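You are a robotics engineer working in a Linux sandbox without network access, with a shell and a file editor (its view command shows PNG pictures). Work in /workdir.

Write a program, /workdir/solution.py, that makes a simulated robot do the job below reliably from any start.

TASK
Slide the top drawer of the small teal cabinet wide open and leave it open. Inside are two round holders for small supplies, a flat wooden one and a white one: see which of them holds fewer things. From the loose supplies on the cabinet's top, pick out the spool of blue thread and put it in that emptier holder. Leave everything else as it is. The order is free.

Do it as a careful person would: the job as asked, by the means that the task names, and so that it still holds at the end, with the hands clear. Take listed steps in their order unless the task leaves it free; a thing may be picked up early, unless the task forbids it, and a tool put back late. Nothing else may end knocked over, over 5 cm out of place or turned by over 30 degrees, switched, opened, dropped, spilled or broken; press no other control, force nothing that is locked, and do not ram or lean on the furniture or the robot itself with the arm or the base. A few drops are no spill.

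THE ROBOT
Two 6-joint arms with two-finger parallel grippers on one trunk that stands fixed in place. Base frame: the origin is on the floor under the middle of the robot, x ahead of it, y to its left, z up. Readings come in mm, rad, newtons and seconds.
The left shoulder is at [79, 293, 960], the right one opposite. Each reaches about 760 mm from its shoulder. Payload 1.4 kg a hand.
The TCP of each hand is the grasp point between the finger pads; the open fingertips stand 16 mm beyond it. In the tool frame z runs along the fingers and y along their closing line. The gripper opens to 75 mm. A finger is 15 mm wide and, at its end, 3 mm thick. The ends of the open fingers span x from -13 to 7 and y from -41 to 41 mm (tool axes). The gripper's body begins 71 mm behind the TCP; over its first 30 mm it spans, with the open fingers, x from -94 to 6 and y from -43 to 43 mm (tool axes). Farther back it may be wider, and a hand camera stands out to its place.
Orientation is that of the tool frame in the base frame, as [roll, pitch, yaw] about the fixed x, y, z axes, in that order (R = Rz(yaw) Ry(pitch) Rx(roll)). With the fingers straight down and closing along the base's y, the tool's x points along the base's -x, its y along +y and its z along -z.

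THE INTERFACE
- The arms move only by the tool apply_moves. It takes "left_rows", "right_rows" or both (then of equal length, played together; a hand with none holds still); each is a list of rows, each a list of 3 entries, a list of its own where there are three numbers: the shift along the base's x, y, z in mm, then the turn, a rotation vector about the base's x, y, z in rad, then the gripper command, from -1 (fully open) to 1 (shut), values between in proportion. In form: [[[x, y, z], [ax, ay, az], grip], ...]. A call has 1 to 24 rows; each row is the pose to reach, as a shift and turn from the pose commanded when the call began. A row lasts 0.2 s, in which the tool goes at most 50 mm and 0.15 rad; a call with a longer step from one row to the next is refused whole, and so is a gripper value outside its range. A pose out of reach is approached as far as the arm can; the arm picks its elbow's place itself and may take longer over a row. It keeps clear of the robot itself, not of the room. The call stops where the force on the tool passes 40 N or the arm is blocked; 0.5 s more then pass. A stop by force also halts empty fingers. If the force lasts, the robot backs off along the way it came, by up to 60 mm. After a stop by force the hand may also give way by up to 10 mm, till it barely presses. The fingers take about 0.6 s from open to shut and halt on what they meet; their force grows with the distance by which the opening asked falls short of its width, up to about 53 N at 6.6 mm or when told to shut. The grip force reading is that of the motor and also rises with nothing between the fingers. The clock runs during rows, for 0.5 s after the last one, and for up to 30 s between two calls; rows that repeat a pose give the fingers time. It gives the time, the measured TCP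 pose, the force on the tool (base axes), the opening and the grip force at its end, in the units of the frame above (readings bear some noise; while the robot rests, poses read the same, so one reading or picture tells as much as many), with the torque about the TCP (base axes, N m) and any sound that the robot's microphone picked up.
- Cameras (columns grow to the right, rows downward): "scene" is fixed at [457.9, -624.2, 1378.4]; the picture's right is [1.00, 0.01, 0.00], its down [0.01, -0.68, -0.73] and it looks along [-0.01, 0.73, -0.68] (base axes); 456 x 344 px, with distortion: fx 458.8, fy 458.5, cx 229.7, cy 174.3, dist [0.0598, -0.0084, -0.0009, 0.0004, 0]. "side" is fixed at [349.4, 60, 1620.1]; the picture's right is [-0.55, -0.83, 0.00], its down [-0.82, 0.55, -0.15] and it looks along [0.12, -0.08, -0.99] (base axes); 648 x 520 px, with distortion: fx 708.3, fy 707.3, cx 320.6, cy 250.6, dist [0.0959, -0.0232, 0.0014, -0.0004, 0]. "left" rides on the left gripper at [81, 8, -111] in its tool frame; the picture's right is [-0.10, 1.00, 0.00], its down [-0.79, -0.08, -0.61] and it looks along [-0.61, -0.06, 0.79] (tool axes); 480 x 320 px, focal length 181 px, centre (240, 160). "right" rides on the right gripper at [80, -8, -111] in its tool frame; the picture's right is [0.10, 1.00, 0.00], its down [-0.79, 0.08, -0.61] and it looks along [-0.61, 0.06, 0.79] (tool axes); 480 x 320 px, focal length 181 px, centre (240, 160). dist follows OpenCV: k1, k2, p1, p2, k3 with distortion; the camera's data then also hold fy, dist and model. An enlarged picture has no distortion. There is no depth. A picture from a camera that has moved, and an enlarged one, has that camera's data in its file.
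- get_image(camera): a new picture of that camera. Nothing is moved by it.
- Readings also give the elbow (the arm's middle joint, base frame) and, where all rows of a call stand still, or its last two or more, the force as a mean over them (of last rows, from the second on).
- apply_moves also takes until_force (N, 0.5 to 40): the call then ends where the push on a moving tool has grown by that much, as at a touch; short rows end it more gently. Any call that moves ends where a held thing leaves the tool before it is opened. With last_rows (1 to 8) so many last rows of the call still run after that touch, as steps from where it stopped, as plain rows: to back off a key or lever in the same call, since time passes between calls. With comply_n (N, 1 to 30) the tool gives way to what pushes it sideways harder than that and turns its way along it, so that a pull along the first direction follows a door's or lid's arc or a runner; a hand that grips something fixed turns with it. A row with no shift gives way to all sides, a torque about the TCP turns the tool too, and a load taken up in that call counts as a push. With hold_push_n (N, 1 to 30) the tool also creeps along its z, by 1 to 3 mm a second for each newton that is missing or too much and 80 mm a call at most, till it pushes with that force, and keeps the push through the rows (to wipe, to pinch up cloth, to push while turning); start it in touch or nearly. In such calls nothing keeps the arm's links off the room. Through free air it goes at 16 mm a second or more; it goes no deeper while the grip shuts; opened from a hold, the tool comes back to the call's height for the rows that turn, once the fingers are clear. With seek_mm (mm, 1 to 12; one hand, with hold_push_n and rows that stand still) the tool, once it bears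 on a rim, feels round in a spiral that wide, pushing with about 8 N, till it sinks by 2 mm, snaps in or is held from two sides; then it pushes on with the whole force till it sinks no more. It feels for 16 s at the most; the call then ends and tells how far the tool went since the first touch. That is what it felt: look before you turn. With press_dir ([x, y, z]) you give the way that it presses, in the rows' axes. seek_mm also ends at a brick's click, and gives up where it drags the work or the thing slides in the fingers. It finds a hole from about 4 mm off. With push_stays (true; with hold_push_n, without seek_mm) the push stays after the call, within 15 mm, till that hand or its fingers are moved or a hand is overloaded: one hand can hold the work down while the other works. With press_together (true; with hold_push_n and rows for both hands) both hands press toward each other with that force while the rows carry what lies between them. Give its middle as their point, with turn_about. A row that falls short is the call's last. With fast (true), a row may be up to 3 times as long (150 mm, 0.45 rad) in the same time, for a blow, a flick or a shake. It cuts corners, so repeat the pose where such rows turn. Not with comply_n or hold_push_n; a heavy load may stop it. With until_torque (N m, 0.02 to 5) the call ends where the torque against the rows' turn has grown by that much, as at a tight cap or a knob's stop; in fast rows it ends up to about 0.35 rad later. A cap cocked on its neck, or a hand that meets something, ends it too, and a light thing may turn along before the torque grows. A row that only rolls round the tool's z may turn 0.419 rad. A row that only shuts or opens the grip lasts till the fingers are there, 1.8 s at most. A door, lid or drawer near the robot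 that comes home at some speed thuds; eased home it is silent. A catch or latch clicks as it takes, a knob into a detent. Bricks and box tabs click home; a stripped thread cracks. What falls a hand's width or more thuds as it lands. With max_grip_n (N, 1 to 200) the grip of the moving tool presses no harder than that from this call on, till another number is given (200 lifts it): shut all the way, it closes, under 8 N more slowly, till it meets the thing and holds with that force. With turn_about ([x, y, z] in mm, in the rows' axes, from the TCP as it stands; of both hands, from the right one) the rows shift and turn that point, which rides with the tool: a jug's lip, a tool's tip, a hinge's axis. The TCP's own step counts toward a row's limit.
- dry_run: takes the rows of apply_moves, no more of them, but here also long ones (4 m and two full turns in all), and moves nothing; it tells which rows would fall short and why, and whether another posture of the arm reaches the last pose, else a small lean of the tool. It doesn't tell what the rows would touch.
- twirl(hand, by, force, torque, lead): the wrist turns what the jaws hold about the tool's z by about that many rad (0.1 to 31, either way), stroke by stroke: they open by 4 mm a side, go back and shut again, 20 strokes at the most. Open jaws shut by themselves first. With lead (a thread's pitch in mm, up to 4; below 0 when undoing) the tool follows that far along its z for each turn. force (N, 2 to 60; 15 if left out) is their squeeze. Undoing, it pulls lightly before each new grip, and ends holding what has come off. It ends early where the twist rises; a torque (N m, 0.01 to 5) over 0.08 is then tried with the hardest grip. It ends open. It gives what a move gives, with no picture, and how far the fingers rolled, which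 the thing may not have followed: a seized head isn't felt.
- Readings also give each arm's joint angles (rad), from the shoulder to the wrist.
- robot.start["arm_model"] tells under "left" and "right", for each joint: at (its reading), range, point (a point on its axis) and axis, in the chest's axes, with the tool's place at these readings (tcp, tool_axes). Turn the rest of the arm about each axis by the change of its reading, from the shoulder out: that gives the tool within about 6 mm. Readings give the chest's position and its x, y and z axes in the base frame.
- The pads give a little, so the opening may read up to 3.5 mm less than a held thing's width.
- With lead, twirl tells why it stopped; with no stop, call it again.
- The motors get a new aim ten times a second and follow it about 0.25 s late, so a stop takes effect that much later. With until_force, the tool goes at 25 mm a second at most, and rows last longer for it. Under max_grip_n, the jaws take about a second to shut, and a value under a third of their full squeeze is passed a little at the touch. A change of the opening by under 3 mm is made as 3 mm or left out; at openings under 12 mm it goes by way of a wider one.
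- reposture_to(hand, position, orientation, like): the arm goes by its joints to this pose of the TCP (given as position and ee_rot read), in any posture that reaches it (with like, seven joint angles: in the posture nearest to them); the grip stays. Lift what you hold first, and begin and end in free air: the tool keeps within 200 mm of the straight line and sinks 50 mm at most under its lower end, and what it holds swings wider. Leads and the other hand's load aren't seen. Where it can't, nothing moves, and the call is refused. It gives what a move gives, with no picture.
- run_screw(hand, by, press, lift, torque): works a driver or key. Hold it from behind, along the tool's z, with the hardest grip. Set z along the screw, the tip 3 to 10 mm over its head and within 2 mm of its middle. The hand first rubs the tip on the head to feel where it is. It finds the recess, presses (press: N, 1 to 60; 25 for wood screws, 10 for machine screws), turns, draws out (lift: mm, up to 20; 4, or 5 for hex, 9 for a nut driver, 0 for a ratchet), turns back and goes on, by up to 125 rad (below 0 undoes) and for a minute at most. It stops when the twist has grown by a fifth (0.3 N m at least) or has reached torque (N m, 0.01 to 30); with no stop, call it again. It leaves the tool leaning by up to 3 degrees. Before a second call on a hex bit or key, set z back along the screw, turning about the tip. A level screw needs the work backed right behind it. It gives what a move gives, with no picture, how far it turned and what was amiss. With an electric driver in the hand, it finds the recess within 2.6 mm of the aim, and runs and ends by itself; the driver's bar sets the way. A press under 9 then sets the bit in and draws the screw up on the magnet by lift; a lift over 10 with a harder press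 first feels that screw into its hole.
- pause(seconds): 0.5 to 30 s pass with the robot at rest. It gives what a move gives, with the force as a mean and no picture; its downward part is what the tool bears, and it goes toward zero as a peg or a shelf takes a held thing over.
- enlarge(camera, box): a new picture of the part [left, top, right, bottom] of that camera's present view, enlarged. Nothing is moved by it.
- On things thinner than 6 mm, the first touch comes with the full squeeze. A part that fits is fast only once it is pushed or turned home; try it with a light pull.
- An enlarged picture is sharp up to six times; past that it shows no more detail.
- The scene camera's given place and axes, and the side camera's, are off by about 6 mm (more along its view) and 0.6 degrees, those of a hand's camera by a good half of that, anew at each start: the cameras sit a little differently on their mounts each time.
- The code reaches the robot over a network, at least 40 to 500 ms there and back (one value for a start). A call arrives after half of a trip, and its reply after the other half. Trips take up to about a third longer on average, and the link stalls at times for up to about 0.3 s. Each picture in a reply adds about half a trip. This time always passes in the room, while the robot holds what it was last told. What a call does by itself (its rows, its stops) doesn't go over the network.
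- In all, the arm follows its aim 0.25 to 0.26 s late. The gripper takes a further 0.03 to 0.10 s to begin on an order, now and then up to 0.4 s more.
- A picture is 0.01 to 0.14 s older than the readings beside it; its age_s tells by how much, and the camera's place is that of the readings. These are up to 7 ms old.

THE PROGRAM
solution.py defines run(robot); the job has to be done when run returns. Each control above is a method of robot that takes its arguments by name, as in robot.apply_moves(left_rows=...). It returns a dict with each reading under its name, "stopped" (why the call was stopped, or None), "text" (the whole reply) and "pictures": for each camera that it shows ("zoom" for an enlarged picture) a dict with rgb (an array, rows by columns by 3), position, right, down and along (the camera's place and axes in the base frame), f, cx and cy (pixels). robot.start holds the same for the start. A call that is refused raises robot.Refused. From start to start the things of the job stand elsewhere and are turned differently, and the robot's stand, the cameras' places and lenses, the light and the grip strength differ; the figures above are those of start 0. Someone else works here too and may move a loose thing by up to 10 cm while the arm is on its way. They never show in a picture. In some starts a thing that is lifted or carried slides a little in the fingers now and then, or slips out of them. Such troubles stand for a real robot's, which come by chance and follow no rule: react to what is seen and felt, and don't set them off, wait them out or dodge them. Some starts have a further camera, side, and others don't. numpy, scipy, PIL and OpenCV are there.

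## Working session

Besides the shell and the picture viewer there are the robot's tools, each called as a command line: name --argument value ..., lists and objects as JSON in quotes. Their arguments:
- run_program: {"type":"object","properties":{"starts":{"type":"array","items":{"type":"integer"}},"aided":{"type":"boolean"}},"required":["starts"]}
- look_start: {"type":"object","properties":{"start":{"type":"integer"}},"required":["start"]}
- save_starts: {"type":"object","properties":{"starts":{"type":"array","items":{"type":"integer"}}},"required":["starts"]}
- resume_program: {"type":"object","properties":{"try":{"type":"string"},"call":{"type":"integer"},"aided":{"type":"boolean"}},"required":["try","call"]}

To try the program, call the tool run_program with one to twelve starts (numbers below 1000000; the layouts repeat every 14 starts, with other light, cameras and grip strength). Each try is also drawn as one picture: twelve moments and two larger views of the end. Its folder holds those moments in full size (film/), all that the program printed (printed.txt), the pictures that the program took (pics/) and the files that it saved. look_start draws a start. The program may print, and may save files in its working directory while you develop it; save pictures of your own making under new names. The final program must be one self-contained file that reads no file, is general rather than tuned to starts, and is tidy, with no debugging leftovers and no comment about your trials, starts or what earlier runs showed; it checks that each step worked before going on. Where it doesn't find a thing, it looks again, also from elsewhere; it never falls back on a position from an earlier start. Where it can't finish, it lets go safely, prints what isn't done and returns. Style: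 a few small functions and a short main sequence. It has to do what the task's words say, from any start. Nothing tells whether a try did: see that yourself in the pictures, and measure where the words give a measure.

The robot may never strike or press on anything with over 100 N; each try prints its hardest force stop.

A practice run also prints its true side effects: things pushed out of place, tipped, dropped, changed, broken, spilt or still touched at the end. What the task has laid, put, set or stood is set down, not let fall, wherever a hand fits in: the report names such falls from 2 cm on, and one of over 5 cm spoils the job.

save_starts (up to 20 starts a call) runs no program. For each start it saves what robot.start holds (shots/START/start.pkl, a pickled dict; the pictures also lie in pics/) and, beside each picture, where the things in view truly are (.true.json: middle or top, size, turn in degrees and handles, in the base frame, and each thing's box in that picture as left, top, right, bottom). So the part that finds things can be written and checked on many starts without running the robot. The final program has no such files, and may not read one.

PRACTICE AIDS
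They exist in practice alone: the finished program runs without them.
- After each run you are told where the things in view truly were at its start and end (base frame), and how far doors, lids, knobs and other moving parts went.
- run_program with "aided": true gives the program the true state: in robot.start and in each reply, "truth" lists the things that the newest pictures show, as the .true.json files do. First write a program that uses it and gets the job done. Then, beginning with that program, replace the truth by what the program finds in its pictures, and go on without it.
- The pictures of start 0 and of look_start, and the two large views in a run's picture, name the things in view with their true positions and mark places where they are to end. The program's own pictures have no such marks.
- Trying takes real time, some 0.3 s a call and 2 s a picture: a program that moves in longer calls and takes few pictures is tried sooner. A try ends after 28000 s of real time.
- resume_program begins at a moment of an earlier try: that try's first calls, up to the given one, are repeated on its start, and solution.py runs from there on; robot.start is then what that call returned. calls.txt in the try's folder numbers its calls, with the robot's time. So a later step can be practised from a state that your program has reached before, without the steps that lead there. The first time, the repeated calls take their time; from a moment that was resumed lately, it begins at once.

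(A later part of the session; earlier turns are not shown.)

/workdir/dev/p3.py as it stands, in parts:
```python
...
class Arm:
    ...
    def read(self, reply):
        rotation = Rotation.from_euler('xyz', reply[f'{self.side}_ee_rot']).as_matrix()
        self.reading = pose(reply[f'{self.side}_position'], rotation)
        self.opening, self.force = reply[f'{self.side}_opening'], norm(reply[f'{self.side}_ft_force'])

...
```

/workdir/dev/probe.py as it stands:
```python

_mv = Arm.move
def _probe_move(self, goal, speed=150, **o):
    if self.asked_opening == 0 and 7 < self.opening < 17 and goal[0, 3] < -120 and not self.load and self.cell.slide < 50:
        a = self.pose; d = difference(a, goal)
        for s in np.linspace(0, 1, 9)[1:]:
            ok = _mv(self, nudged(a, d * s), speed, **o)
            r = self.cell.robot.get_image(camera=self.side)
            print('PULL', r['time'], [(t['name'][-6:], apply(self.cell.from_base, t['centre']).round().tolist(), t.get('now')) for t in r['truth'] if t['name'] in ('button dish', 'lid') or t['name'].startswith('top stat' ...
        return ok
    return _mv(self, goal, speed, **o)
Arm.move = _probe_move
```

run_program --starts '[1007]' --aided true

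```text
start 1007: the program ran to its end; ended at 41 s after 29 calls; force stops 0; side effects: cabinet drawer6 is still touched; picture: runs/025_start1007/film.png
truly, at the start (base frame, mm): top stationery cabinet drawer middle [678.0, 10.0, 537.0], slid to 0.0 (shut 0.0, open 315.0); thread spool middle [617.0, 133.0, 641.0], turned -99.0 degrees; embossing folder lid middle [412.0, -325.0, 810.0], turned to -0.0 degrees (shut 0.0, open 78.0); press bed middle [416.0, -325.0, 804.0], slid to 0.0 (shut 0.0, open 165.0); cream note paper middle [255.0, -350.0, 760.0], its own corners [[201.0, -280.0, 760.0], [201.0, -420.0, 760.0], [309.0, -420.0, 760.0], [309.0, -280.0, 760.0]], 100% lying open; steel roller middle [500.0, -325.0, 829.0], turned to 0.0 degrees (shut 0.0, open 360.0); crank embossing press middle [500.0, -325.0, 822.0], turned -90.0 degrees; press crank middle [500.0, -427.0, 891.0], turned to 0.0 degrees (shut 0.0, open 360.0)
truly, at the end (base frame, mm): top stationery cabinet drawer middle [667.0, 10.0, 537.0], slid to 10.2 (shut 0.0, open 315.0); thread spool middle [617.0, 133.0, 641.0], turned -99.0 degrees; eraser middle [620.0, -86.0, 626.0], turned -90.0 degrees; embossing folder lid middle [412.0, -325.0, 810.0], turned to -0.0 degrees (shut 0.0, open 78.0); second stationery cabinet drawer middle [678.0, 10.0, 441.0], slid to 0.0 (shut 0.0, open 315.0); press bed middle [416.0, -325.0, 804.0], slid to 0.0 (shut 0.0, open 165.0); cream note paper middle [255.0, -350.0, 760.0], its own corners [[201.0, -280.0, 760.0], [201.0, -420.0, 760.0], [309.0, -420.0, 760.0], [309.0, -280.0, 760.0]], 100% lying open; pink washi tape roll middle [710.0, 14.0, 627.0], turned -90.0 degrees; steel roller middle [500.0, -325.0, 829.0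], turned to 0.0 degrees (shut 0.0, open 360.0); glue stick middle [700.0, -96.0, 668.0], turned -90.0 degrees; press crank middle [500.0, -427.0, 891.0], turned to 0.0 degrees (shut 0.0, open 360.0); third stationery cabinet drawer middle [678.0, 10.0, 345.0], slid to 0.0 (shut 0.0, open 315.0); crank embossing press middle [500.0, -325.0, 822.0], turned -90.0 degrees; fourth stationery cabinet drawer middle [678.0, 10.0, 249.0], slid to 0.0 (shut 0.0, open 315.0); punch lever middle [585.0, -580.0, 833.0], turned to -0.0 degrees (shut 0.0, open 15.0); punch catch drawer middle [549.0, -580.0, 767.0], slid to 0.0 (shut 0.0, open 100.0)
truly, parts that move: top stationery cabinet drawer slides from 0 (shut) to 315 (open) mm: 0 at the start, 0 to 10.2 on the way, 10.2 at the end; embossing folder lid turns from 0 (shut) to 78 (open) degrees: -0 at the start, -0 to -0 on the way, -0 at the end; press bed slides from 0 (shut) to 165 (open) mm: 0 at the start, 0 to 0 on the way, 0 at the end; steel roller turns from 0 (shut) to 360 (open) degrees: 0 at the start, 0 to 0 on the way, 0 at the end; press crank turns from 0 (shut) to 360 (open) degrees: 0 at the start, 0 to 0 on the way, 0 at the end; punch lever turns from 0 (shut) to 15 (open) degrees: -0 at the start, -0 to -0 on the way, -0 at the end; punch catch drawer slides from 0 (shut) to 100 (open) mm: 0 at the start, 0 to 0 on the way, 0 at the end; second stationery cabinet drawer slides from 0 (shut) to 315 (open) mm: 0 at the start, 0 to 0 on the way, 0 at the end
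Traceback (most recent call last):
  File "solution.py", line 1061, in run
    try: _run(_Spy(robot))
         ~~~~^^^^^^^^^^^^^
  File "solution.py", line 961, in run
    open_drawer(cell)
    ~~~~~~~~~~~^^^^^^
  File "solution.py", line 724, in open_drawer
    pull_handle(cell, attempt)
    ~~~~~~~~~~~^^^^^^^^^^^^^^^
  File "solution.py", line 995, in g
    try: r = f(*a, **k)
             ~^^^^^^^^^
  File "solution.py", line 700, in pull_handle
    arm.move(backed(hold(next(ends, 160), 12, 0.1), 3), speed=60)
    ~~~~~~~~^^^^^^^^^^^^^^^^^^^^^^^^^^^^^^^^^^^^^^^^^^^^^^^^^^^^^
  File "solution.py", line 1072, in _probe_move
    print('PULL', r['time'], [(t['name'][-6:], apply(self.cell.from_base, t['centre']).round().tolist(), t.get('now')) for t in r['truth'] if t['name'] in ('button dish', 'lid') or t['name'].startswith('top stat')])
                  ~^^^^^^^^
KeyError: 'time'
```

```bash
cd /workdir; sed -i "s/r\['time'\], //" dev/probe.py; cat dev/p1.py dev/p2.py dev/p3.py dev/wrap.py dev/probe.py > solution.py; python3 -m py_compile solution.py; cat dev/sm.py; python3 - <<'E'
import glob,re
for f in sorted(glob.glob('runs/*/trace.txt')):
    L=[tuple(map(float,m.groups())) for m in re.finditer(r'Holder\[white, \[ *([-\d.]+) +([-\d.]+)',open(f).read())]
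    if L and max(abs(a[0]-L[0][0])+abs(a[1]-L[0][1]) for a in L)>25: print(f[5:-10], L[0], L[-1])
E
```

```text
# one-line-per-event summary of runs
import sys,glob,re
for run in sorted(glob.glob('/workdir/runs/'+sys.argv[1]+'*'),key=lambda r:int(r.split('start')[1])):
    T=open(run+'/trace.txt').read().split('\n'); ev=[]
    for i,l in enumerate(T):
        s=l.strip()
        for k,n in (('pull_handle','pull'),('push_front','push'),('search_top','top'),('search_drawer','drawer'),('pick_up','pick'),('carry_to','carry'),('set_down','set'),('park','park'),('put_on_top','PUT'),('Traceback','CRASH')):
            if s.startswith(k): ev.append(n)
        if s.startswith('.') and 'out of reach' in s: ev.append('!reach('+re.sub(r'.*\(row \d+: ','',s)[:22]+')')
        elif re.match(r'\. [\d.]+ F \[.*?\] \S',s): ev.append('!'+s.split('] ',1)[1][:70])
        if 'find_holder None' in s: ev.append('h?')
    print(run.split('/')[-1],*ev)
```

run_program --starts '[1007]' --aided true

```text
start 1007: the program ran to its end; ended at 128 s after 103 calls; force stops 0; side effects: none; picture: runs/026_start1007/film.png
truly, at the start (base frame, mm): top stationery cabinet drawer middle [678.0, 10.0, 537.0], slid to 0.0 (shut 0.0, open 315.0); thread spool middle [617.0, 133.0, 641.0], turned -99.0 degrees; embossing folder lid middle [412.0, -325.0, 810.0], turned to -0.0 degrees (shut 0.0, open 78.0); press bed middle [416.0, -325.0, 804.0], slid to 0.0 (shut 0.0, open 165.0); cream note paper middle [255.0, -350.0, 760.0], its own corners [[201.0, -280.0, 760.0], [201.0, -420.0, 760.0], [309.0, -420.0, 760.0], [309.0, -280.0, 760.0]], 100% lying open; steel roller middle [500.0, -325.0, 829.0], turned to 0.0 degrees (shut 0.0, open 360.0); crank embossing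 press middle [500.0, -325.0, 822.0], turned -90.0 degrees; press crank middle [500.0, -427.0, 891.0], turned to 0.0 degrees (shut 0.0, open 360.0)
truly, at the end (base frame, mm): top stationery cabinet drawer middle [367.0, 10.0, 537.0], slid to 310.7 (shut 0.0, open 315.0); thread spool middle [333.0, -32.0, 545.0], turned -100.0 degrees; button dish middle [330.0, -35.0, 526.0], turned -90.0 degrees; embossing folder lid middle [412.0, -325.0, 810.0], turned to -0.0 degrees (shut 0.0, open 78.0); press bed middle [416.0, -325.0, 804.0], slid to 0.0 (shut 0.0, open 165.0); cream note paper middle [255.0, -350.0, 760.0], its own corners [[201.0, -280.0, 760.0], [201.0, -420.0, 760.0], [309.0, -420.0, 760.0], [309.0, -280.0, 760.0]], 100% lying open; steel roller middle [500.0, -325.0, 829.0], turned to 0.0 degrees (shut 0.0, open 360.0); press crank middle [500.0, -427.0, 891.0], turned to 0.0 degrees (shut 0.0, open 360.0); crank embossing press middle [500.0, -325.0, 822.0], turned -90.0 degrees; punch lever middle [585.0, -580.0, 833.0], turned to -0.0 degrees (shut 0.0, open 15.0); punch catch drawer middle [549.0, -580.0, 767.0], slid to 0.0 (shut 0.0, open 100.0)
truly, parts that move: top stationery cabinet drawer slides from 0 (shut) to 315 (open) mm: 0 at the start, 0 to 310.7 on the way, 310.7 at the end; embossing folder lid turns from 0 (shut) to 78 (open) degrees: -0 at the start, -0 to -0 on the way, -0 at the end; press bed slides from 0 (shut) to 165 (open) mm: 0 at the start, 0 to 0 on the way, 0 at the end; steel roller turns from 0 (shut) to 360 (open) degrees: 0 at the start, 0 to 0 on the way, 0 at the end; press crank turns from 0 (shut) to 360 (open) degrees: 0 at the start, 0 to 0 on the way, 0 at the end; punch lever turns from 0 (shut) to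 15 (open) degrees: -0 at the start, -0 to -0 on the way, -0 at the end; punch catch drawer slides from 0 (shut) to 100 (open) mm: 0 at the start, 0 to 0 on the way, 0 at the end; second stationery cabinet drawer slides from 0 (shut) to 315 (open) mm: 0 at the start, 0 to 0 on the way, 0 at the end
PULL [('drawer', [142.0, -2.0, 537.0], 10.9)]
PULL [('drawer', [90.0, -2.0, 537.0], 62.6), ('n dish', [53.0, -47.0, 526.0], None), ('lid', [52.0, 53.0, 528.0], None)]
PULL [('drawer', [62.0, -2.0, 537.0], 90.5), ('n dish', [25.0, -47.0, 526.0], None), ('lid', [24.0, 53.0, 528.0], None)]
PULL [('drawer', [32.0, -2.0, 537.0], 120.5), ('n dish', [-5.0, -47.0, 526.0], None), ('lid', [-5.0, 53.0, 528.0], None)]
PULL [('drawer', [1.0, -2.0, 537.0], 151.1), ('n dish', [-35.0, -47.0, 526.0], None), ('lid', [-36.0, 53.0, 528.0], None)]
PULL [('drawer', [-30.0, -2.0, 537.0], 182.6), ('n dish', [-67.0, -47.0, 526.0], None), ('lid', [-68.0, 53.0, 528.0], None)]
PULL [('drawer', [-63.0, -2.0, 537.0], 215.6), ('n dish', [-100.0, -47.0, 526.0], None), ('lid', [-101.0, 53.0, 528.0], None)]
PULL [('drawer', [-91.0, -2.0, 537.0], 243.2), ('n dish', [-127.0, -47.0, 526.0], None), ('lid', [-128.0, 53.0, 528.0], None)]
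The wooden holder has 3 things, the white one 0.
Done: the drawer is open by 308 mm and the spool is in the white holder.
```

```bash
cd /workdir; python3 - <<'E'
import glob,re,collections
D=collections.defaultdict(list)
for f in sorted(glob.glob('runs/*/trace.txt')):
    T=open(f).read()
    w=re.search(r'Holder\[white, \[ *([-\d.]+) +([-\d.]+)',T); o=re.search(r'Holder\[wooden, \[ *([-\d.]+) +([-\d.]+)',T)
    if w and o:
        s=int(f.split('start')[1].split('/')[0])
        D[s%14].append(f"{f[5:8]}/{s}:({float(w[1])-float(o[1]):.0f},{float(w[2])-float(o[2]):.0f})")
for k in sorted(D): print(k,*D[k])
E
ls runs | cut -c1-3 | uniq -c | tr '\n' ' '; ls dev
```

```text
0 012/14:(111,-69) 014/28:(110,-66) 016/28:(111,-68) 018/42:(111,-66) 023/56:(111,-66)
1 011/1:(3,-99) 014/29:(2,-98) 018/43:(2,-98) 021/43:(3,-98) 023/57:(2,-99)
2 012/16:(127,-89) 014/30:(126,-89) 021/44:(126,-89) 023/58:(126,-89)
3 012/17:(3,-99) 014/31:(2,-99) 018/45:(2,-99) 023/59:(2,-98)
4 012/18:(2,-99) 014/32:(2,-98) 016/32:(2,-98) 021/46:(3,-98) 022/60:(3,-98) 022/74:(2,-98)
5 012/19:(1,-99) 014/33:(1,-98) 018/47:(1,-98) 021/47:(2,-98) 023/61:(2,-99)
6 012/20:(1,-100) 013/20:(2,-98) 014/34:(2,-98) 016/34:(2,-98) 017/34:(2,-98) 019/48:(2,-98) 020/48:(2,-99) 022/62:(2,-98) 022/76:(3,-98)
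7 012/21:(124,-71) 014/35:(124,-70) 018/49:(124,-70) 023/63:(124,-70)
8 013/22:(1,-99) 014/36:(2,-99) 018/50:(1,-98) 023/64:(1,-99)
9 013/23:(1,-98) 014/37:(2,-98) 021/51:(2,-98) 023/65:(2,-98)
10 013/24:(3,-98) 014/38:(2,-99) 016/38:(2,-98) 021/52:(3,-98) 022/66:(2,-98) 022/80:(3,-98)
11 013/25:(37,-102) 014/39:(37,-103) 019/53:(37,-103) 020/53:(37,-103) 022/67:(37,-102) 022/81:(37,-102) 023/109:(37,-102) 023/81:(37,-102) 023/95:(37,-103)
12 013/26:(2,-98) 019/54:(2,-99) 020/54:(2,-98)
13 013/27:(3,-98) 023/55:(2,-98) 026/1007:(2,-99)
      1 003       1 004       2 005      11 006       2 007       1 008       1 009       1 010       1 011       7 012       7 013      12 014       1 015       4 016       1 017       6 018       3 019       3 020       6 021       8 022      12 023      12 024       1 025       1 026 S.npy
base.py
data.py
draw.py
e1.py
e2.py
e3.py
e4.py
e5.py
e6.py
ed.py
final_v1.py
fitted.pkl
kin.py
lib.py
mk.sh
mode.json
mont.py
p1.py
p2.py
p3.py
probe.py
rv.py
see.py
sm.py
t1.py
t10.py
t11.py
t12.py
t13.py
t14.py
t15.py
t16.py
t17.py
t18.py
t19.py
t2.py
t20.py
t21.py
t22.py
t23.py
t24.py
t25.py
t26.py
t27.py
t3.py
t30.py
t4.py
t5.py
t6.py
t7.py
t8.py
t9.py
tr.py
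tt.sh
v1.py
v2.py
v3.py
v4.py
v5.py
v6.py
v7.py
v8.py
vis.py
wrap.py
```

```bash
cd /workdir; cat dev/p1.py dev/p2.py dev/p3.py dev/wrap.py > solution.py; python3 -m py_compile solution.py; cat runs/024_start1007/pics/028_left.json | head -40; ls runs/024_start1007 runs/026_start1007/pics | head -30; cat runs/026_start1007/calls.txt | head -24
```

```text
{"position": [400.1, 105.1, 878.0], "right": [0.9826, -0.0988, 0.1574], "down": [-0.1717, -0.807, 0.565], "along": [0.0712, -0.5822, -0.8099], "f": 180.9, "cx": 240.0, "cy": 160.0, "age_s": 0.05}runs/024_start1007:
calls.txt
film
film.png
pics
printed.txt
solution.py

runs/026_start1007/pics:
000_left.json
000_left.png
000_right.json
000_right.png
000_scene.json
000_scene.png
000_side.json
000_side.png
005_left.json
005_left.png
008_left.json
008_left.png
020_left.json
020_left.png
023_left.json
023_left.png
025_left.json
025_left.png
027_left.json
027_left.png
030_left.json
1 4.8 s apply_moves
2 6.9 s apply_moves
3 9.8 s apply_moves
4 10.0 s get_image
5 13.6 s apply_moves
6 13.7 s get_image
7 15.8 s apply_moves
8 16.9 s apply_moves
9 18.1 s apply_moves
10 19.2 s apply_moves
11 21.7 s apply_moves
12 21.9 s dry_run
13 22.0 s dry_run
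14 22.2 s dry_run
15 22.4 s dry_run
16 23.8 s apply_moves
17 24.0 s get_image
18 26.0 s apply_moves
19 26.1 s get_image
20 27.7 s apply_moves
21 27.9 s get_image
22 29.5 s apply_moves
23 29.6 s get_image
24 31.2 s apply_moves
```

run_program --starts '[1007]' --aided true

```text
start 1007: the program ran to its end; ended at 148 s after 108 calls; force stops 0; side effects: none; picture: runs/027_start1007/film.png
truly, at the start (base frame, mm): top stationery cabinet drawer middle [678.0, 10.0, 537.0], slid to 0.0 (shut 0.0, open 315.0); thread spool middle [617.0, 133.0, 641.0], turned -99.0 degrees; embossing folder lid middle [412.0, -325.0, 810.0], turned to -0.0 degrees (shut 0.0, open 78.0); press bed middle [416.0, -325.0, 804.0], slid to 0.0 (shut 0.0, open 165.0); cream note paper middle [255.0, -350.0, 760.0], its own corners [[201.0, -280.0, 760.0], [201.0, -420.0, 760.0], [309.0, -420.0, 760.0], [309.0, -280.0, 760.0]], 100% lying open; steel roller middle [500.0, -325.0, 829.0], turned to 0.0 degrees (shut 0.0, open 360.0); crank embossing press middle [500.0, -325.0, 822.0], turned -90.0 degrees; press crank middle [500.0, -427.0, 891.0], turned to 0.0 degrees (shut 0.0, open 360.0)
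truly, at the end (base frame, mm): top stationery cabinet drawer middle [370.0, 10.0, 537.0], slid to 308.0 (shut 0.0, open 315.0); thread spool middle [332.0, -32.0, 545.0], turned -85.0 degrees; button dish middle [333.0, -35.0, 526.0], turned -90.0 degrees; embossing folder lid middle [412.0, -325.0, 810.0], turned to -0.0 degrees (shut 0.0, open 78.0); press bed middle [416.0, -325.0, 804.0], slid to 0.0 (shut 0.0, open 165.0); cream note paper middle [255.0, -350.0, 760.0], its own corners [[201.0, -280.0, 760.0], [201.0, -420.0, 760.0], [309.0, -420.0, 760.0], [309.0, -280.0, 760.0]], 100% lying open; steel roller middle [500.0, -325.0, 829.0], turned to 0.0 degrees (shut 0.0, open 360.0); press crank middle [500.0, -427.0, 891.0], turned to 0.0 degrees (shut 0.0, open 360.0); crank embossing press middle [500.0, -325.0, 822.0], turned -90.0 degrees; punch lever middle [585.0, -580.0, 833.0], turned to -0.0 degrees (shut 0.0, open 15.0); punch catch drawer middle [549.0, -580.0, 767.0], slid to 0.0 (shut 0.0, open 100.0)
truly, parts that move: top stationery cabinet drawer slides from 0 (shut) to 315 (open) mm: 0 at the start, 0 to 308 on the way, 308 at the end; embossing folder lid turns from 0 (shut) to 78 (open) degrees: -0 at the start, -0 to -0 on the way, -0 at the end; press bed slides from 0 (shut) to 165 (open) mm: 0 at the start, 0 to 0 on the way, 0 at the end; steel roller turns from 0 (shut) to 360 (open) degrees: 0 at the start, 0 to 0 on the way, 0 at the end; press crank turns from 0 (shut) to 360 (open) degrees: 0 at the start, 0 to 0 on the way, 0 at the end; punch lever turns from 0 (shut) to 15 (open) degrees: -0 at the start, -0 to -0 on the way, -0 at the end; punch catch drawer slides from 0 (shut) to 100 (open) mm: 0 at the start, 0 to 0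 on the way, 0 at the end; second stationery cabinet drawer slides from 0 (shut) to 315 (open) mm: 0 at the start, 0 to 0 on the way, 0 at the end
The wooden holder has 3 things, the white one 0.
Done: the drawer is open by 307 mm and the spool is in the white holder.
```

```bash
cd /workdir; cat > solution.py <<'E'
def show(robot, tag):
    r = robot.get_image(camera='left')
    print(tag, [(t['name'][-6:], t['centre'], t.get('now')) for t in r['truth'] if t['name'] in ('button dish', 'lid') or t['name'].startswith('top stat')])
def run(robot):
    show(robot, 'now')
    if robot.start.get('left_position') is None or robot.start['left_position'][0] > 400:
        for k in range(5):
            robot.apply_moves(left_rows=[[[-12 * j, 0, 0], [0, 0, 0], 1] for j in (1, 2, 3, 3)])
            show(robot, k)
E
```

```text
(no output)
```

resume_program --try "024_start1007" --call 18 --aided true

```text
start 1007: the program ran to its end; ended at 29 s after 1 calls; force stops 0; side effects: button dish was pushed out of place; cabinet drawer6 is still touched; picture: runs/028_start1007/film.png
truly, at the start (base frame, mm): top stationery cabinet drawer middle [678.0, 10.0, 537.0], slid to 0.0 (shut 0.0, open 315.0); thread spool middle [617.0, 133.0, 641.0], turned -99.0 degrees; embossing folder lid middle [412.0, -325.0, 810.0], turned to -0.0 degrees (shut 0.0, open 78.0); press bed middle [416.0, -325.0, 804.0], slid to 0.0 (shut 0.0, open 165.0); cream note paper middle [255.0, -350.0, 760.0], its own corners [[201.0, -280.0, 760.0], [201.0, -420.0, 760.0], [309.0, -420.0, 760.0], [309.0, -280.0, 760.0]], 100% lying open; steel roller middle [500.0, -325.0, 829.0], turned to 0.0 degrees (shut 0.0, open 360.0); crank embossing press middle [500.0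, -325.0, 822.0], turned -90.0 degrees; press crank middle [500.0, -427.0, 891.0], turned to 0.0 degrees (shut 0.0, open 360.0)
truly, at the end (base frame, mm): top stationery cabinet drawer middle [451.0, 10.0, 537.0], slid to 226.4 (shut 0.0, open 315.0); thread spool middle [617.0, 133.0, 641.0], turned -99.0 degrees; button dish middle [494.0, -31.0, 526.0], turned -90.0 degrees; button middle [398.0, 77.0, 543.0], turned -90.0 degrees; button middle [414.0, 47.0, 543.0], turned -90.0 degrees; lid middle [414.0, 65.0, 528.0], turned -90.0 degrees; button middle [429.0, 80.0, 543.0], turned -90.0 degrees; embossing folder lid middle [412.0, -325.0, 810.0], turned to -0.0 degrees (shut 0.0, open 78.0); press bed middle [416.0, -325.0, 804.0], slid to 0.0 (shut 0.0, open 165.0); cream note paper middle [255.0, -350.0, 760.0], its own corners [[201.0, -280.0, 760.0], [201.0, -420.0, 760.0], [309.0, -420.0, 760.0], [309.0, -280.0, 760.0]], 100% lying open; steel roller middle [500.0, -325.0, 829.0], turned to 0.0 degrees (shut 0.0, open 360.0); press crank middle [500.0, -427.0, 891.0], turned to 0.0 degrees (shut 0.0, open 360.0); crank embossing press middle [500.0, -325.0, 822.0], turned -90.0 degrees; eraser middle [620.0, -86.0, 626.0], turned -90.0 degrees; sticky notes middle [645.0, 10.0, 520.0], turned -90.0 degrees; second stationery cabinet drawer middle [678.0, 10.0, 441.0], slid to 0.0 (shut 0.0, open 315.0)
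truly, parts that move: top stationery cabinet drawer slides from 0 (shut) to 315 (open) mm: 0 at the start, 0 to 226.4 on the way, 226.4 at the end; embossing folder lid turns from 0 (shut) to 78 (open) degrees: -0 at the start, -0 to -0 on the way, -0 at the end; press bed slides from 0 (shut) to 165 (open) mm: 0 at the start, 0 to 0 on the way, 0 at the end; steel roller turns from 0 (shut) to 360 (open) degrees: 0 at the start, 0 to 0 on the way, 0 at the end; press crank turns from 0 (shut) to 360 (open) degrees: 0 at the start, 0 to 0 on the way, 0 at the end; punch lever turns from 0 (shut) to 15 (open) degrees: -0 at the start, -0 to -0 on the way, -0 at the end; punch catch drawer slides from 0 (shut) to 100 (open) mm: 0 at the start, 0 to 0 on the way, 0 at the end; second stationery cabinet drawer slides from 0 (shut) to 315 (open) mm: 0 at the start, 0 to 0 on the way, 0 at the end
now [('drawer', [451.0, 10.0, 537.0], 226.4), ('n dish', [494.0, -31.0, 526.0], None), ('lid', [414.0, 65.0, 528.0], None)]
```

resume_program --try "024_start1007" --call 13 --aided true

```text
start 1007: the program ran to its end; ended at 32 s after 11 calls; force stops 0; side effects: button dish was pushed out of place; cabinet drawer6 is still touched; picture: runs/029_start1007/film.png
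truly, at the start (base frame, mm): top stationery cabinet drawer middle [678.0, 10.0, 537.0], slid to 0.0 (shut 0.0, open 315.0); thread spool middle [617.0, 133.0, 641.0], turned -99.0 degrees; embossing folder lid middle [412.0, -325.0, 810.0], turned to -0.0 degrees (shut 0.0, open 78.0); press bed middle [416.0, -325.0, 804.0], slid to 0.0 (shut 0.0, open 165.0); cream note paper middle [255.0, -350.0, 760.0], its own corners [[201.0, -280.0, 760.0], [201.0, -420.0, 760.0], [309.0, -420.0, 760.0], [309.0, -280.0, 760.0]], 100% lying open; steel roller middle [500.0, -325.0, 829.0], turned to 0.0 degrees (shut 0.0, open 360.0); crank embossing press middle [500.0, -325.0, 822.0], turned -90.0 degrees; press crank middle [500.0, -427.0, 891.0], turned to 0.0 degrees (shut 0.0, open 360.0)
truly, at the end (base frame, mm): top stationery cabinet drawer middle [514.0, 10.0, 537.0], slid to 163.3 (shut 0.0, open 315.0); thread spool middle [617.0, 133.0, 641.0], turned -99.0 degrees; button dish middle [558.0, -31.0, 526.0], turned -90.0 degrees; button middle [461.0, 77.0, 543.0], turned -90.0 degrees; button middle [477.0, 47.0, 543.0], turned -90.0 degrees; lid middle [477.0, 65.0, 528.0], turned -90.0 degrees; button middle [492.0, 80.0, 543.0], turned -90.0 degrees; embossing folder lid middle [412.0, -325.0, 810.0], turned to -0.0 degrees (shut 0.0, open 78.0); press bed middle [416.0, -325.0, 804.0], slid to 0.0 (shut 0.0, open 165.0); cream note paper middle [255.0, -350.0, 760.0], its own corners [[201.0, -280.0, 760.0], [201.0, -420.0, 760.0], [309.0, -420.0, 760.0], [309.0, -280.0, 760.0]], 100% lying open; steel roller middle [500.0, -325.0, 829.0], turned to 0.0 degrees (shut 0.0, open 360.0); press crank middle [500.0, -427.0, 891.0], turned to 0.0 degrees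 (shut 0.0, open 360.0); crank embossing press middle [500.0, -325.0, 822.0], turned -90.0 degrees; eraser middle [620.0, -86.0, 626.0], turned -90.0 degrees; second stationery cabinet drawer middle [678.0, 10.0, 441.0], slid to 0.0 (shut 0.0, open 315.0); sticky notes middle [708.0, 10.0, 520.0], turned -90.0 degrees
truly, parts that move: top stationery cabinet drawer slides from 0 (shut) to 315 (open) mm: 0 at the start, 0 to 163.3 on the way, 163.3 at the end; embossing folder lid turns from 0 (shut) to 78 (open) degrees: -0 at the start, -0 to -0 on the way, -0 at the end; press bed slides from 0 (shut) to 165 (open) mm: 0 at the start, 0 to 0 on the way, 0 at the end; steel roller turns from 0 (shut) to 360 (open) degrees: 0 at the start, 0 to 0 on the way, 0 at the end; press crank turns from 0 (shut) to 360 (open) degrees: 0 at the start, 0 to 0 on the way, 0 at the end; punch lever turns from 0 (shut) to 15 (open) degrees: -0 at the start, -0 to -0 on the way, -0 at the end; punch catch drawer slides from 0 (shut) to 100 (open) mm: 0 at the start, 0 to 0 on the way, 0 at the end; second stationery cabinet drawer slides from 0 (shut) to 315 (open) mm: 0 at the start, 0 to 0 on the way, 0 at the end
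now [('drawer', [678.0, 10.0, 537.0], -0.0)]
0 [('drawer', [660.0, 10.0, 537.0], 17.3), ('n dish', [704.0, -31.0, 526.0], None)]
1 [('drawer', [621.0, 10.0, 537.0], 56.4), ('n dish', [664.0, -31.0, 526.0], None), ('lid', [584.0, 65.0, 528.0], None)]
2 [('drawer', [587.0, 10.0, 537.0], 90.8), ('n dish', [630.0, -31.0, 526.0], None), ('lid', [549.0, 65.0, 528.0], None)]
3 [('drawer', [550.0, 10.0, 537.0], 127.1), ('n dish', [594.0, -31.0, 526.0], None), ('lid', [513.0, 65.0, 528.0], None)]
4 [('drawer', [514.0, 10.0, 537.0], 163.3), ('n dish', [558.0, -31.0, 526.0], None), ('lid', [477.0, 65.0, 528.0], None)]
```

```bash
cd /workdir; cat > solution.py <<'E'
def run(robot):
    print({k: robot.start.get(k) for k in ('time', 'left_position', 'left_ft_force', 'left_opening')})
E
```

```text
(no output)
```

resume_program --try "024_start1007" --call 5 --aided true

```text
start 1007: the program ran to its end; ended at 13 s after 0 calls; force stops 0; side effects: none; picture: runs/030_start1007/film.png
truly, at the start (base frame, mm): top stationery cabinet drawer middle [678.0, 10.0, 537.0], slid to 0.0 (shut 0.0, open 315.0); thread spool middle [617.0, 133.0, 641.0], turned -99.0 degrees; embossing folder lid middle [412.0, -325.0, 810.0], turned to -0.0 degrees (shut 0.0, open 78.0); press bed middle [416.0, -325.0, 804.0], slid to 0.0 (shut 0.0, open 165.0); cream note paper middle [255.0, -350.0, 760.0], its own corners [[201.0, -280.0, 760.0], [201.0, -420.0, 760.0], [309.0, -420.0, 760.0], [309.0, -280.0, 760.0]], 100% lying open; steel roller middle [500.0, -325.0, 829.0], turned to 0.0 degrees (shut 0.0, open 360.0); crank embossing press middle [500.0, -325.0, 822.0], turned -90.0 degrees; press crank middle [500.0, -427.0, 891.0], turned to 0.0 degrees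 (shut 0.0, open 360.0)
truly, at the end (base frame, mm): top stationery cabinet drawer middle [678.0, 10.0, 537.0], slid to 0.0 (shut 0.0, open 315.0); thread spool middle [617.0, 133.0, 641.0], turned -99.0 degrees; eraser middle [620.0, -86.0, 626.0], turned -90.0 degrees; embossing folder lid middle [412.0, -325.0, 810.0], turned to -0.0 degrees (shut 0.0, open 78.0); press bed middle [416.0, -325.0, 804.0], slid to 0.0 (shut 0.0, open 165.0); cream note paper middle [255.0, -350.0, 760.0], its own corners [[201.0, -280.0, 760.0], [201.0, -420.0, 760.0], [309.0, -420.0, 760.0], [309.0, -280.0, 760.0]], 100% lying open; pink washi tape roll middle [710.0, 14.0, 627.0], turned -90.0 degrees; steel roller middle [500.0, -325.0, 829.0], turned to 0.0 degrees (shut 0.0, open 360.0); glue stick middle [700.0, -96.0, 668.0], turned -90.0 degrees; press crank middle [500.0, -427.0, 891.0], turned to 0.0 degrees (shut 0.0, open 360.0); crank embossing press middle [500.0, -325.0, 822.0], turned -90.0 degrees; second stationery cabinet drawer middle [678.0, 10.0, 441.0], slid to 0.0 (shut 0.0, open 315.0); third stationery cabinet drawer middle [678.0, 10.0, 345.0], slid to 0.0 (shut 0.0, open 315.0); fourth stationery cabinet drawer middle [678.0, 10.0, 249.0], slid to 0.0 (shut 0.0, open 315.0); punch lever middle [585.0, -580.0, 833.0], turned to -0.0 degrees (shut 0.0, open 15.0); punch catch drawer middle [549.0, -580.0, 767.0], slid to 0.0 (shut 0.0, open 100.0)
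truly, parts that move: top stationery cabinet drawer slides from 0 (shut) to 315 (open) mm: 0 at the start, 0 to 0 on the way, 0 at the end; embossing folder lid turns from 0 (shut) to 78 (open) degrees: -0 at the start, -0 to -0 on the way, -0 at the end; press bed slides from 0 (shut) to 165 (open) mm: 0 at the start, 0 to 0 on the way, 0 at the end; steel roller turns from 0 (shut) to 360 (open) degrees: 0 at the start, 0 to 0 on the way, 0 at the end; press crank turns from 0 (shut) to 360 (open) degrees: 0 at the start, 0 to 0 on the way, 0 at the end; punch lever turns from 0 (shut) to 15 (open) degrees: -0 at the start, -0 to -0 on the way, -0 at the end; punch catch drawer slides from 0 (shut) to 100 (open) mm: 0 at the start, 0 to 0 on the way, 0 at the end; second stationery cabinet drawer slides from 0 (shut) to 315 (open) mm: 0 at the start, 0 to 0 on the way, 0 at the end
{'time': 12.7, 'left_position': [491.5, 38.1, 628.7], 'left_ft_force': [0.0, -0.1, 0.2], 'left_opening': 38.0}
```

resume_program --try "024_start1007" --call 9 --aided true

```text
start 1007: the program ran to its end; ended at 17 s after 0 calls; force stops 0; side effects: none; picture: runs/031_start1007/film.png
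truly, at the start (base frame, mm): top stationery cabinet drawer middle [678.0, 10.0, 537.0], slid to 0.0 (shut 0.0, open 315.0); thread spool middle [617.0, 133.0, 641.0], turned -99.0 degrees; embossing folder lid middle [412.0, -325.0, 810.0], turned to -0.0 degrees (shut 0.0, open 78.0); press bed middle [416.0, -325.0, 804.0], slid to 0.0 (shut 0.0, open 165.0); cream note paper middle [255.0, -350.0, 760.0], its own corners [[201.0, -280.0, 760.0], [201.0, -420.0, 760.0], [309.0, -420.0, 760.0], [309.0, -280.0, 760.0]], 100% lying open; steel roller middle [500.0, -325.0, 829.0], turned to 0.0 degrees (shut 0.0, open 360.0); crank embossing press middle [500.0, -325.0, 822.0], turned -90.0 degrees; press crank middle [500.0, -427.0, 891.0], turned to 0.0 degrees (shut 0.0, open 360.0)
truly, at the end (base frame, mm): top stationery cabinet drawer middle [678.0, 10.0, 537.0], slid to 0.0 (shut 0.0, open 315.0); thread spool middle [617.0, 133.0, 641.0], turned -99.0 degrees; eraser middle [620.0, -86.0, 626.0], turned -90.0 degrees; embossing folder lid middle [412.0, -325.0, 810.0], turned to -0.0 degrees (shut 0.0, open 78.0); press bed middle [416.0, -325.0, 804.0], slid to 0.0 (shut 0.0, open 165.0); cream note paper middle [255.0, -350.0, 760.0], its own corners [[201.0, -280.0, 760.0], [201.0, -420.0, 760.0], [309.0, -420.0, 760.0], [309.0, -280.0, 760.0]], 100% lying open; pink washi tape roll middle [710.0, 14.0, 627.0], turned -90.0 degrees; second stationery cabinet drawer middle [678.0, 10.0, 441.0], slid to 0.0 (shut 0.0, open 315.0); glue stick middle [700.0, -96.0, 668.0], turned -90.0 degrees; steel roller middle [500.0, -325.0, 829.0], turned to 0.0 degrees (shut 0.0, open 360.0); press crank middle [500.0, -427.0, 891.0], turned to 0.0 degrees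 (shut 0.0, open 360.0); crank embossing press middle [500.0, -325.0, 822.0], turned -90.0 degrees; third stationery cabinet drawer middle [678.0, 10.0, 345.0], slid to 0.0 (shut 0.0, open 315.0); fourth stationery cabinet drawer middle [678.0, 10.0, 249.0], slid to 0.0 (shut 0.0, open 315.0); punch lever middle [585.0, -580.0, 833.0], turned to -0.0 degrees (shut 0.0, open 15.0); punch catch drawer middle [549.0, -580.0, 767.0], slid to 0.0 (shut 0.0, open 100.0)
truly, parts that move: top stationery cabinet drawer slides from 0 (shut) to 315 (open) mm: 0 at the start, 0 to 0 on the way, 0 at the end; embossing folder lid turns from 0 (shut) to 78 (open) degrees: -0 at the start, -0 to -0 on the way, -0 at the end; press bed slides from 0 (shut) to 165 (open) mm: 0 at the start, 0 to 0 on the way, 0 at the end; steel roller turns from 0 (shut) to 360 (open) degrees: 0 at the start, 0 to 0 on the way, 0 at the end; press crank turns from 0 (shut) to 360 (open) degrees: 0 at the start, 0 to 0 on the way, 0 at the end; punch lever turns from 0 (shut) to 15 (open) degrees: -0 at the start, -0 to -0 on the way, -0 at the end; punch catch drawer slides from 0 (shut) to 100 (open) mm: 0 at the start, 0 to 0 on the way, 0 at the end; second stationery cabinet drawer slides from 0 (shut) to 315 (open) mm: 0 at the start, 0 to 0 on the way, 0 at the end
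{'time': 17.1, 'left_position': [511.9, 28.8, 575.9], 'left_ft_force': [1.7, -0.5, -1.4], 'left_opening': 38.0}
```

```bash
cd /workdir; cp dev/final_v1.py solution.py; grep -n "^ *T " runs/027_start1007/trace.txt | cut -c1-120 | head -20
```

```text
17:     T  spool [ 91.2 121.4 641. ] 0 0.0
25:     T  spool [ 91.6 121.4 641. ] 0 0.0
57:   T  spool [ 91.6 121.4 641. ] 0 -0.0
64:     T  spool [ 91.6 121.4 641. ] 0 -0.0
95:   T  spool [ 91.6 121.4 641. ] 0 n dish [-117.2  -46.8  526. ] 0 232.9
102:     T  spool [ 91.6 121.4 641. ] 0 n dish [-117.2  -46.8  526. ] 0 232.9
129:   T  spool [ 91.6 121.4 641. ] 0 n dish [-192.2  -46.9  526. ] 0 308.0
137:       T  spool [ 91.6 121.4 641. ] 0 n dish [-192.2  -46.9  526. ] 0 308.0
151:       T  spool [ 91.6 121.4 641. ] 0 n dish [-192.2  -46.9  526. ] 0 308.0
166:     T  spool [ 91.6 121.4 641. ] 0 n dish [-192.2  -46.9  526. ] 0 308.0
175:     T  spool [ 91.6 121.4 641. ] 0 n dish [-192.2  -46.9  526. ] 0 308.0
185:     T  spool [ 91.6 121.4 641. ] 0 308.0
196:     T  spool [ 79.7  51.4 641. ] 0 308.0
208:     T  spool [ 79.7  51.4 641. ] 0 n dish [-192.2  -46.9  526. ] 0 308.0
218:     T  spool [ 79.7  51.4 641. ] 0 n dish [-192.2  -46.9  526. ] 0 308.0
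224:     T  spool [ 79.7  51.4 641. ] 0 308.0
235:     T  spool [ 79.7  51.4 641. ] 0 308.0
245:     T  spool [ 79.7  51.4 641. ] 0 308.0
267:     T  spool [-188.2  -47.9  622. ] 2 n dish [-192.2  -46.9  526. ] 0 308.0
281:     T  spool [-190.2  -44.9  592. ] 1 n dish [-192.2  -46.9  526. ] 0 308.0
```

```bash
cd /workdir; cat > solution.py <<'E'
def run(robot):
    print({k: robot.start.get(k) for k in ('time', 'left_position', 'left_ft_force', 'left_opening', 'stopped')})
E
```

```text
(no output)
```

resume_program --try "024_start1007" --call 10 --aided true

```text
start 1007: the program ran to its end; ended at 18 s after 0 calls; force stops 0; side effects: none; picture: runs/032_start1007/film.png
truly, at the start (base frame, mm): top stationery cabinet drawer middle [678.0, 10.0, 537.0], slid to 0.0 (shut 0.0, open 315.0); thread spool middle [617.0, 133.0, 641.0], turned -99.0 degrees; embossing folder lid middle [412.0, -325.0, 810.0], turned to -0.0 degrees (shut 0.0, open 78.0); press bed middle [416.0, -325.0, 804.0], slid to 0.0 (shut 0.0, open 165.0); cream note paper middle [255.0, -350.0, 760.0], its own corners [[201.0, -280.0, 760.0], [201.0, -420.0, 760.0], [309.0, -420.0, 760.0], [309.0, -280.0, 760.0]], 100% lying open; steel roller middle [500.0, -325.0, 829.0], turned to 0.0 degrees (shut 0.0, open 360.0); crank embossing press middle [500.0, -325.0, 822.0], turned -90.0 degrees; press crank middle [500.0, -427.0, 891.0], turned to 0.0 degrees (shut 0.0, open 360.0)
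truly, at the end (base frame, mm): top stationery cabinet drawer middle [678.0, 10.0, 537.0], slid to -0.0 (shut 0.0, open 315.0); thread spool middle [617.0, 133.0, 641.0], turned -99.0 degrees; eraser middle [620.0, -86.0, 626.0], turned -90.0 degrees; embossing folder lid middle [412.0, -325.0, 810.0], turned to -0.0 degrees (shut 0.0, open 78.0); second stationery cabinet drawer middle [678.0, 10.0, 441.0], slid to 0.0 (shut 0.0, open 315.0); pink washi tape roll middle [710.0, 14.0, 627.0], turned -90.0 degrees; press bed middle [416.0, -325.0, 804.0], slid to 0.0 (shut 0.0, open 165.0); cream note paper middle [255.0, -350.0, 760.0], its own corners [[201.0, -280.0, 760.0], [201.0, -420.0, 760.0], [309.0, -420.0, 760.0], [309.0, -280.0, 760.0]], 100% lying open; glue stick middle [700.0, -96.0, 668.0], turned -90.0 degrees; steel roller middle [500.0, -325.0, 829.0], turned to 0.0 degrees (shut 0.0, open 360.0); press crank middle [500.0, -427.0, 891.0], turned to 0.0 degrees (shut 0.0, open 360.0); crank embossing press middle [500.0, -325.0, 822.0], turned -90.0 degrees; third stationery cabinet drawer middle [678.0, 10.0, 345.0], slid to 0.0 (shut 0.0, open 315.0); fourth stationery cabinet drawer middle [678.0, 10.0, 249.0], slid to 0.0 (shut 0.0, open 315.0); punch lever middle [585.0, -580.0, 833.0], turned to -0.0 degrees (shut 0.0, open 15.0); punch catch drawer middle [549.0, -580.0, 767.0], slid to 0.0 (shut 0.0, open 100.0)
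truly, parts that move: top stationery cabinet drawer slides from 0 (shut) to 315 (open) mm: 0 at the start, 0 to 0 on the way, -0 at the end; embossing folder lid turns from 0 (shut) to 78 (open) degrees: -0 at the start, -0 to -0 on the way, -0 at the end; press bed slides from 0 (shut) to 165 (open) mm: 0 at the start, 0 to 0 on the way, 0 at the end; steel roller turns from 0 (shut) to 360 (open) degrees: 0 at the start, 0 to 0 on the way, 0 at the end; press crank turns from 0 (shut) to 360 (open) degrees: 0 at the start, 0 to 0 on the way, 0 at the end; second stationery cabinet drawer slides from 0 (shut) to 315 (open) mm: 0 at the start, 0 to 0 on the way, 0 at the end; third stationery cabinet drawer slides from 0 (shut) to 315 (open) mm: 0 at the start, 0 to 0 on the way, 0 at the end; fourth stationery cabinet drawer slides from 0 (shut) to 315 (open) mm: 0 at the start, 0 to 0 on the way, 0 at the end
{'time': 18.4, 'left_position': [525.2, 20.7, 563.0], 'left_ft_force': [-3.7, 3.6, 3.7], 'left_opening': 38.0, 'stopped': None}
```

```bash
cd /workdir; cp dev/final_v1.py solution.py
```

```text
(no output)
```

```bash
cd /workdir; cmp solution.py runs/024_start1007/solution.py && cat dev/p1.py dev/p2.py dev/p3.py | cmp - solution.py && echo same
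```

```text
same
```

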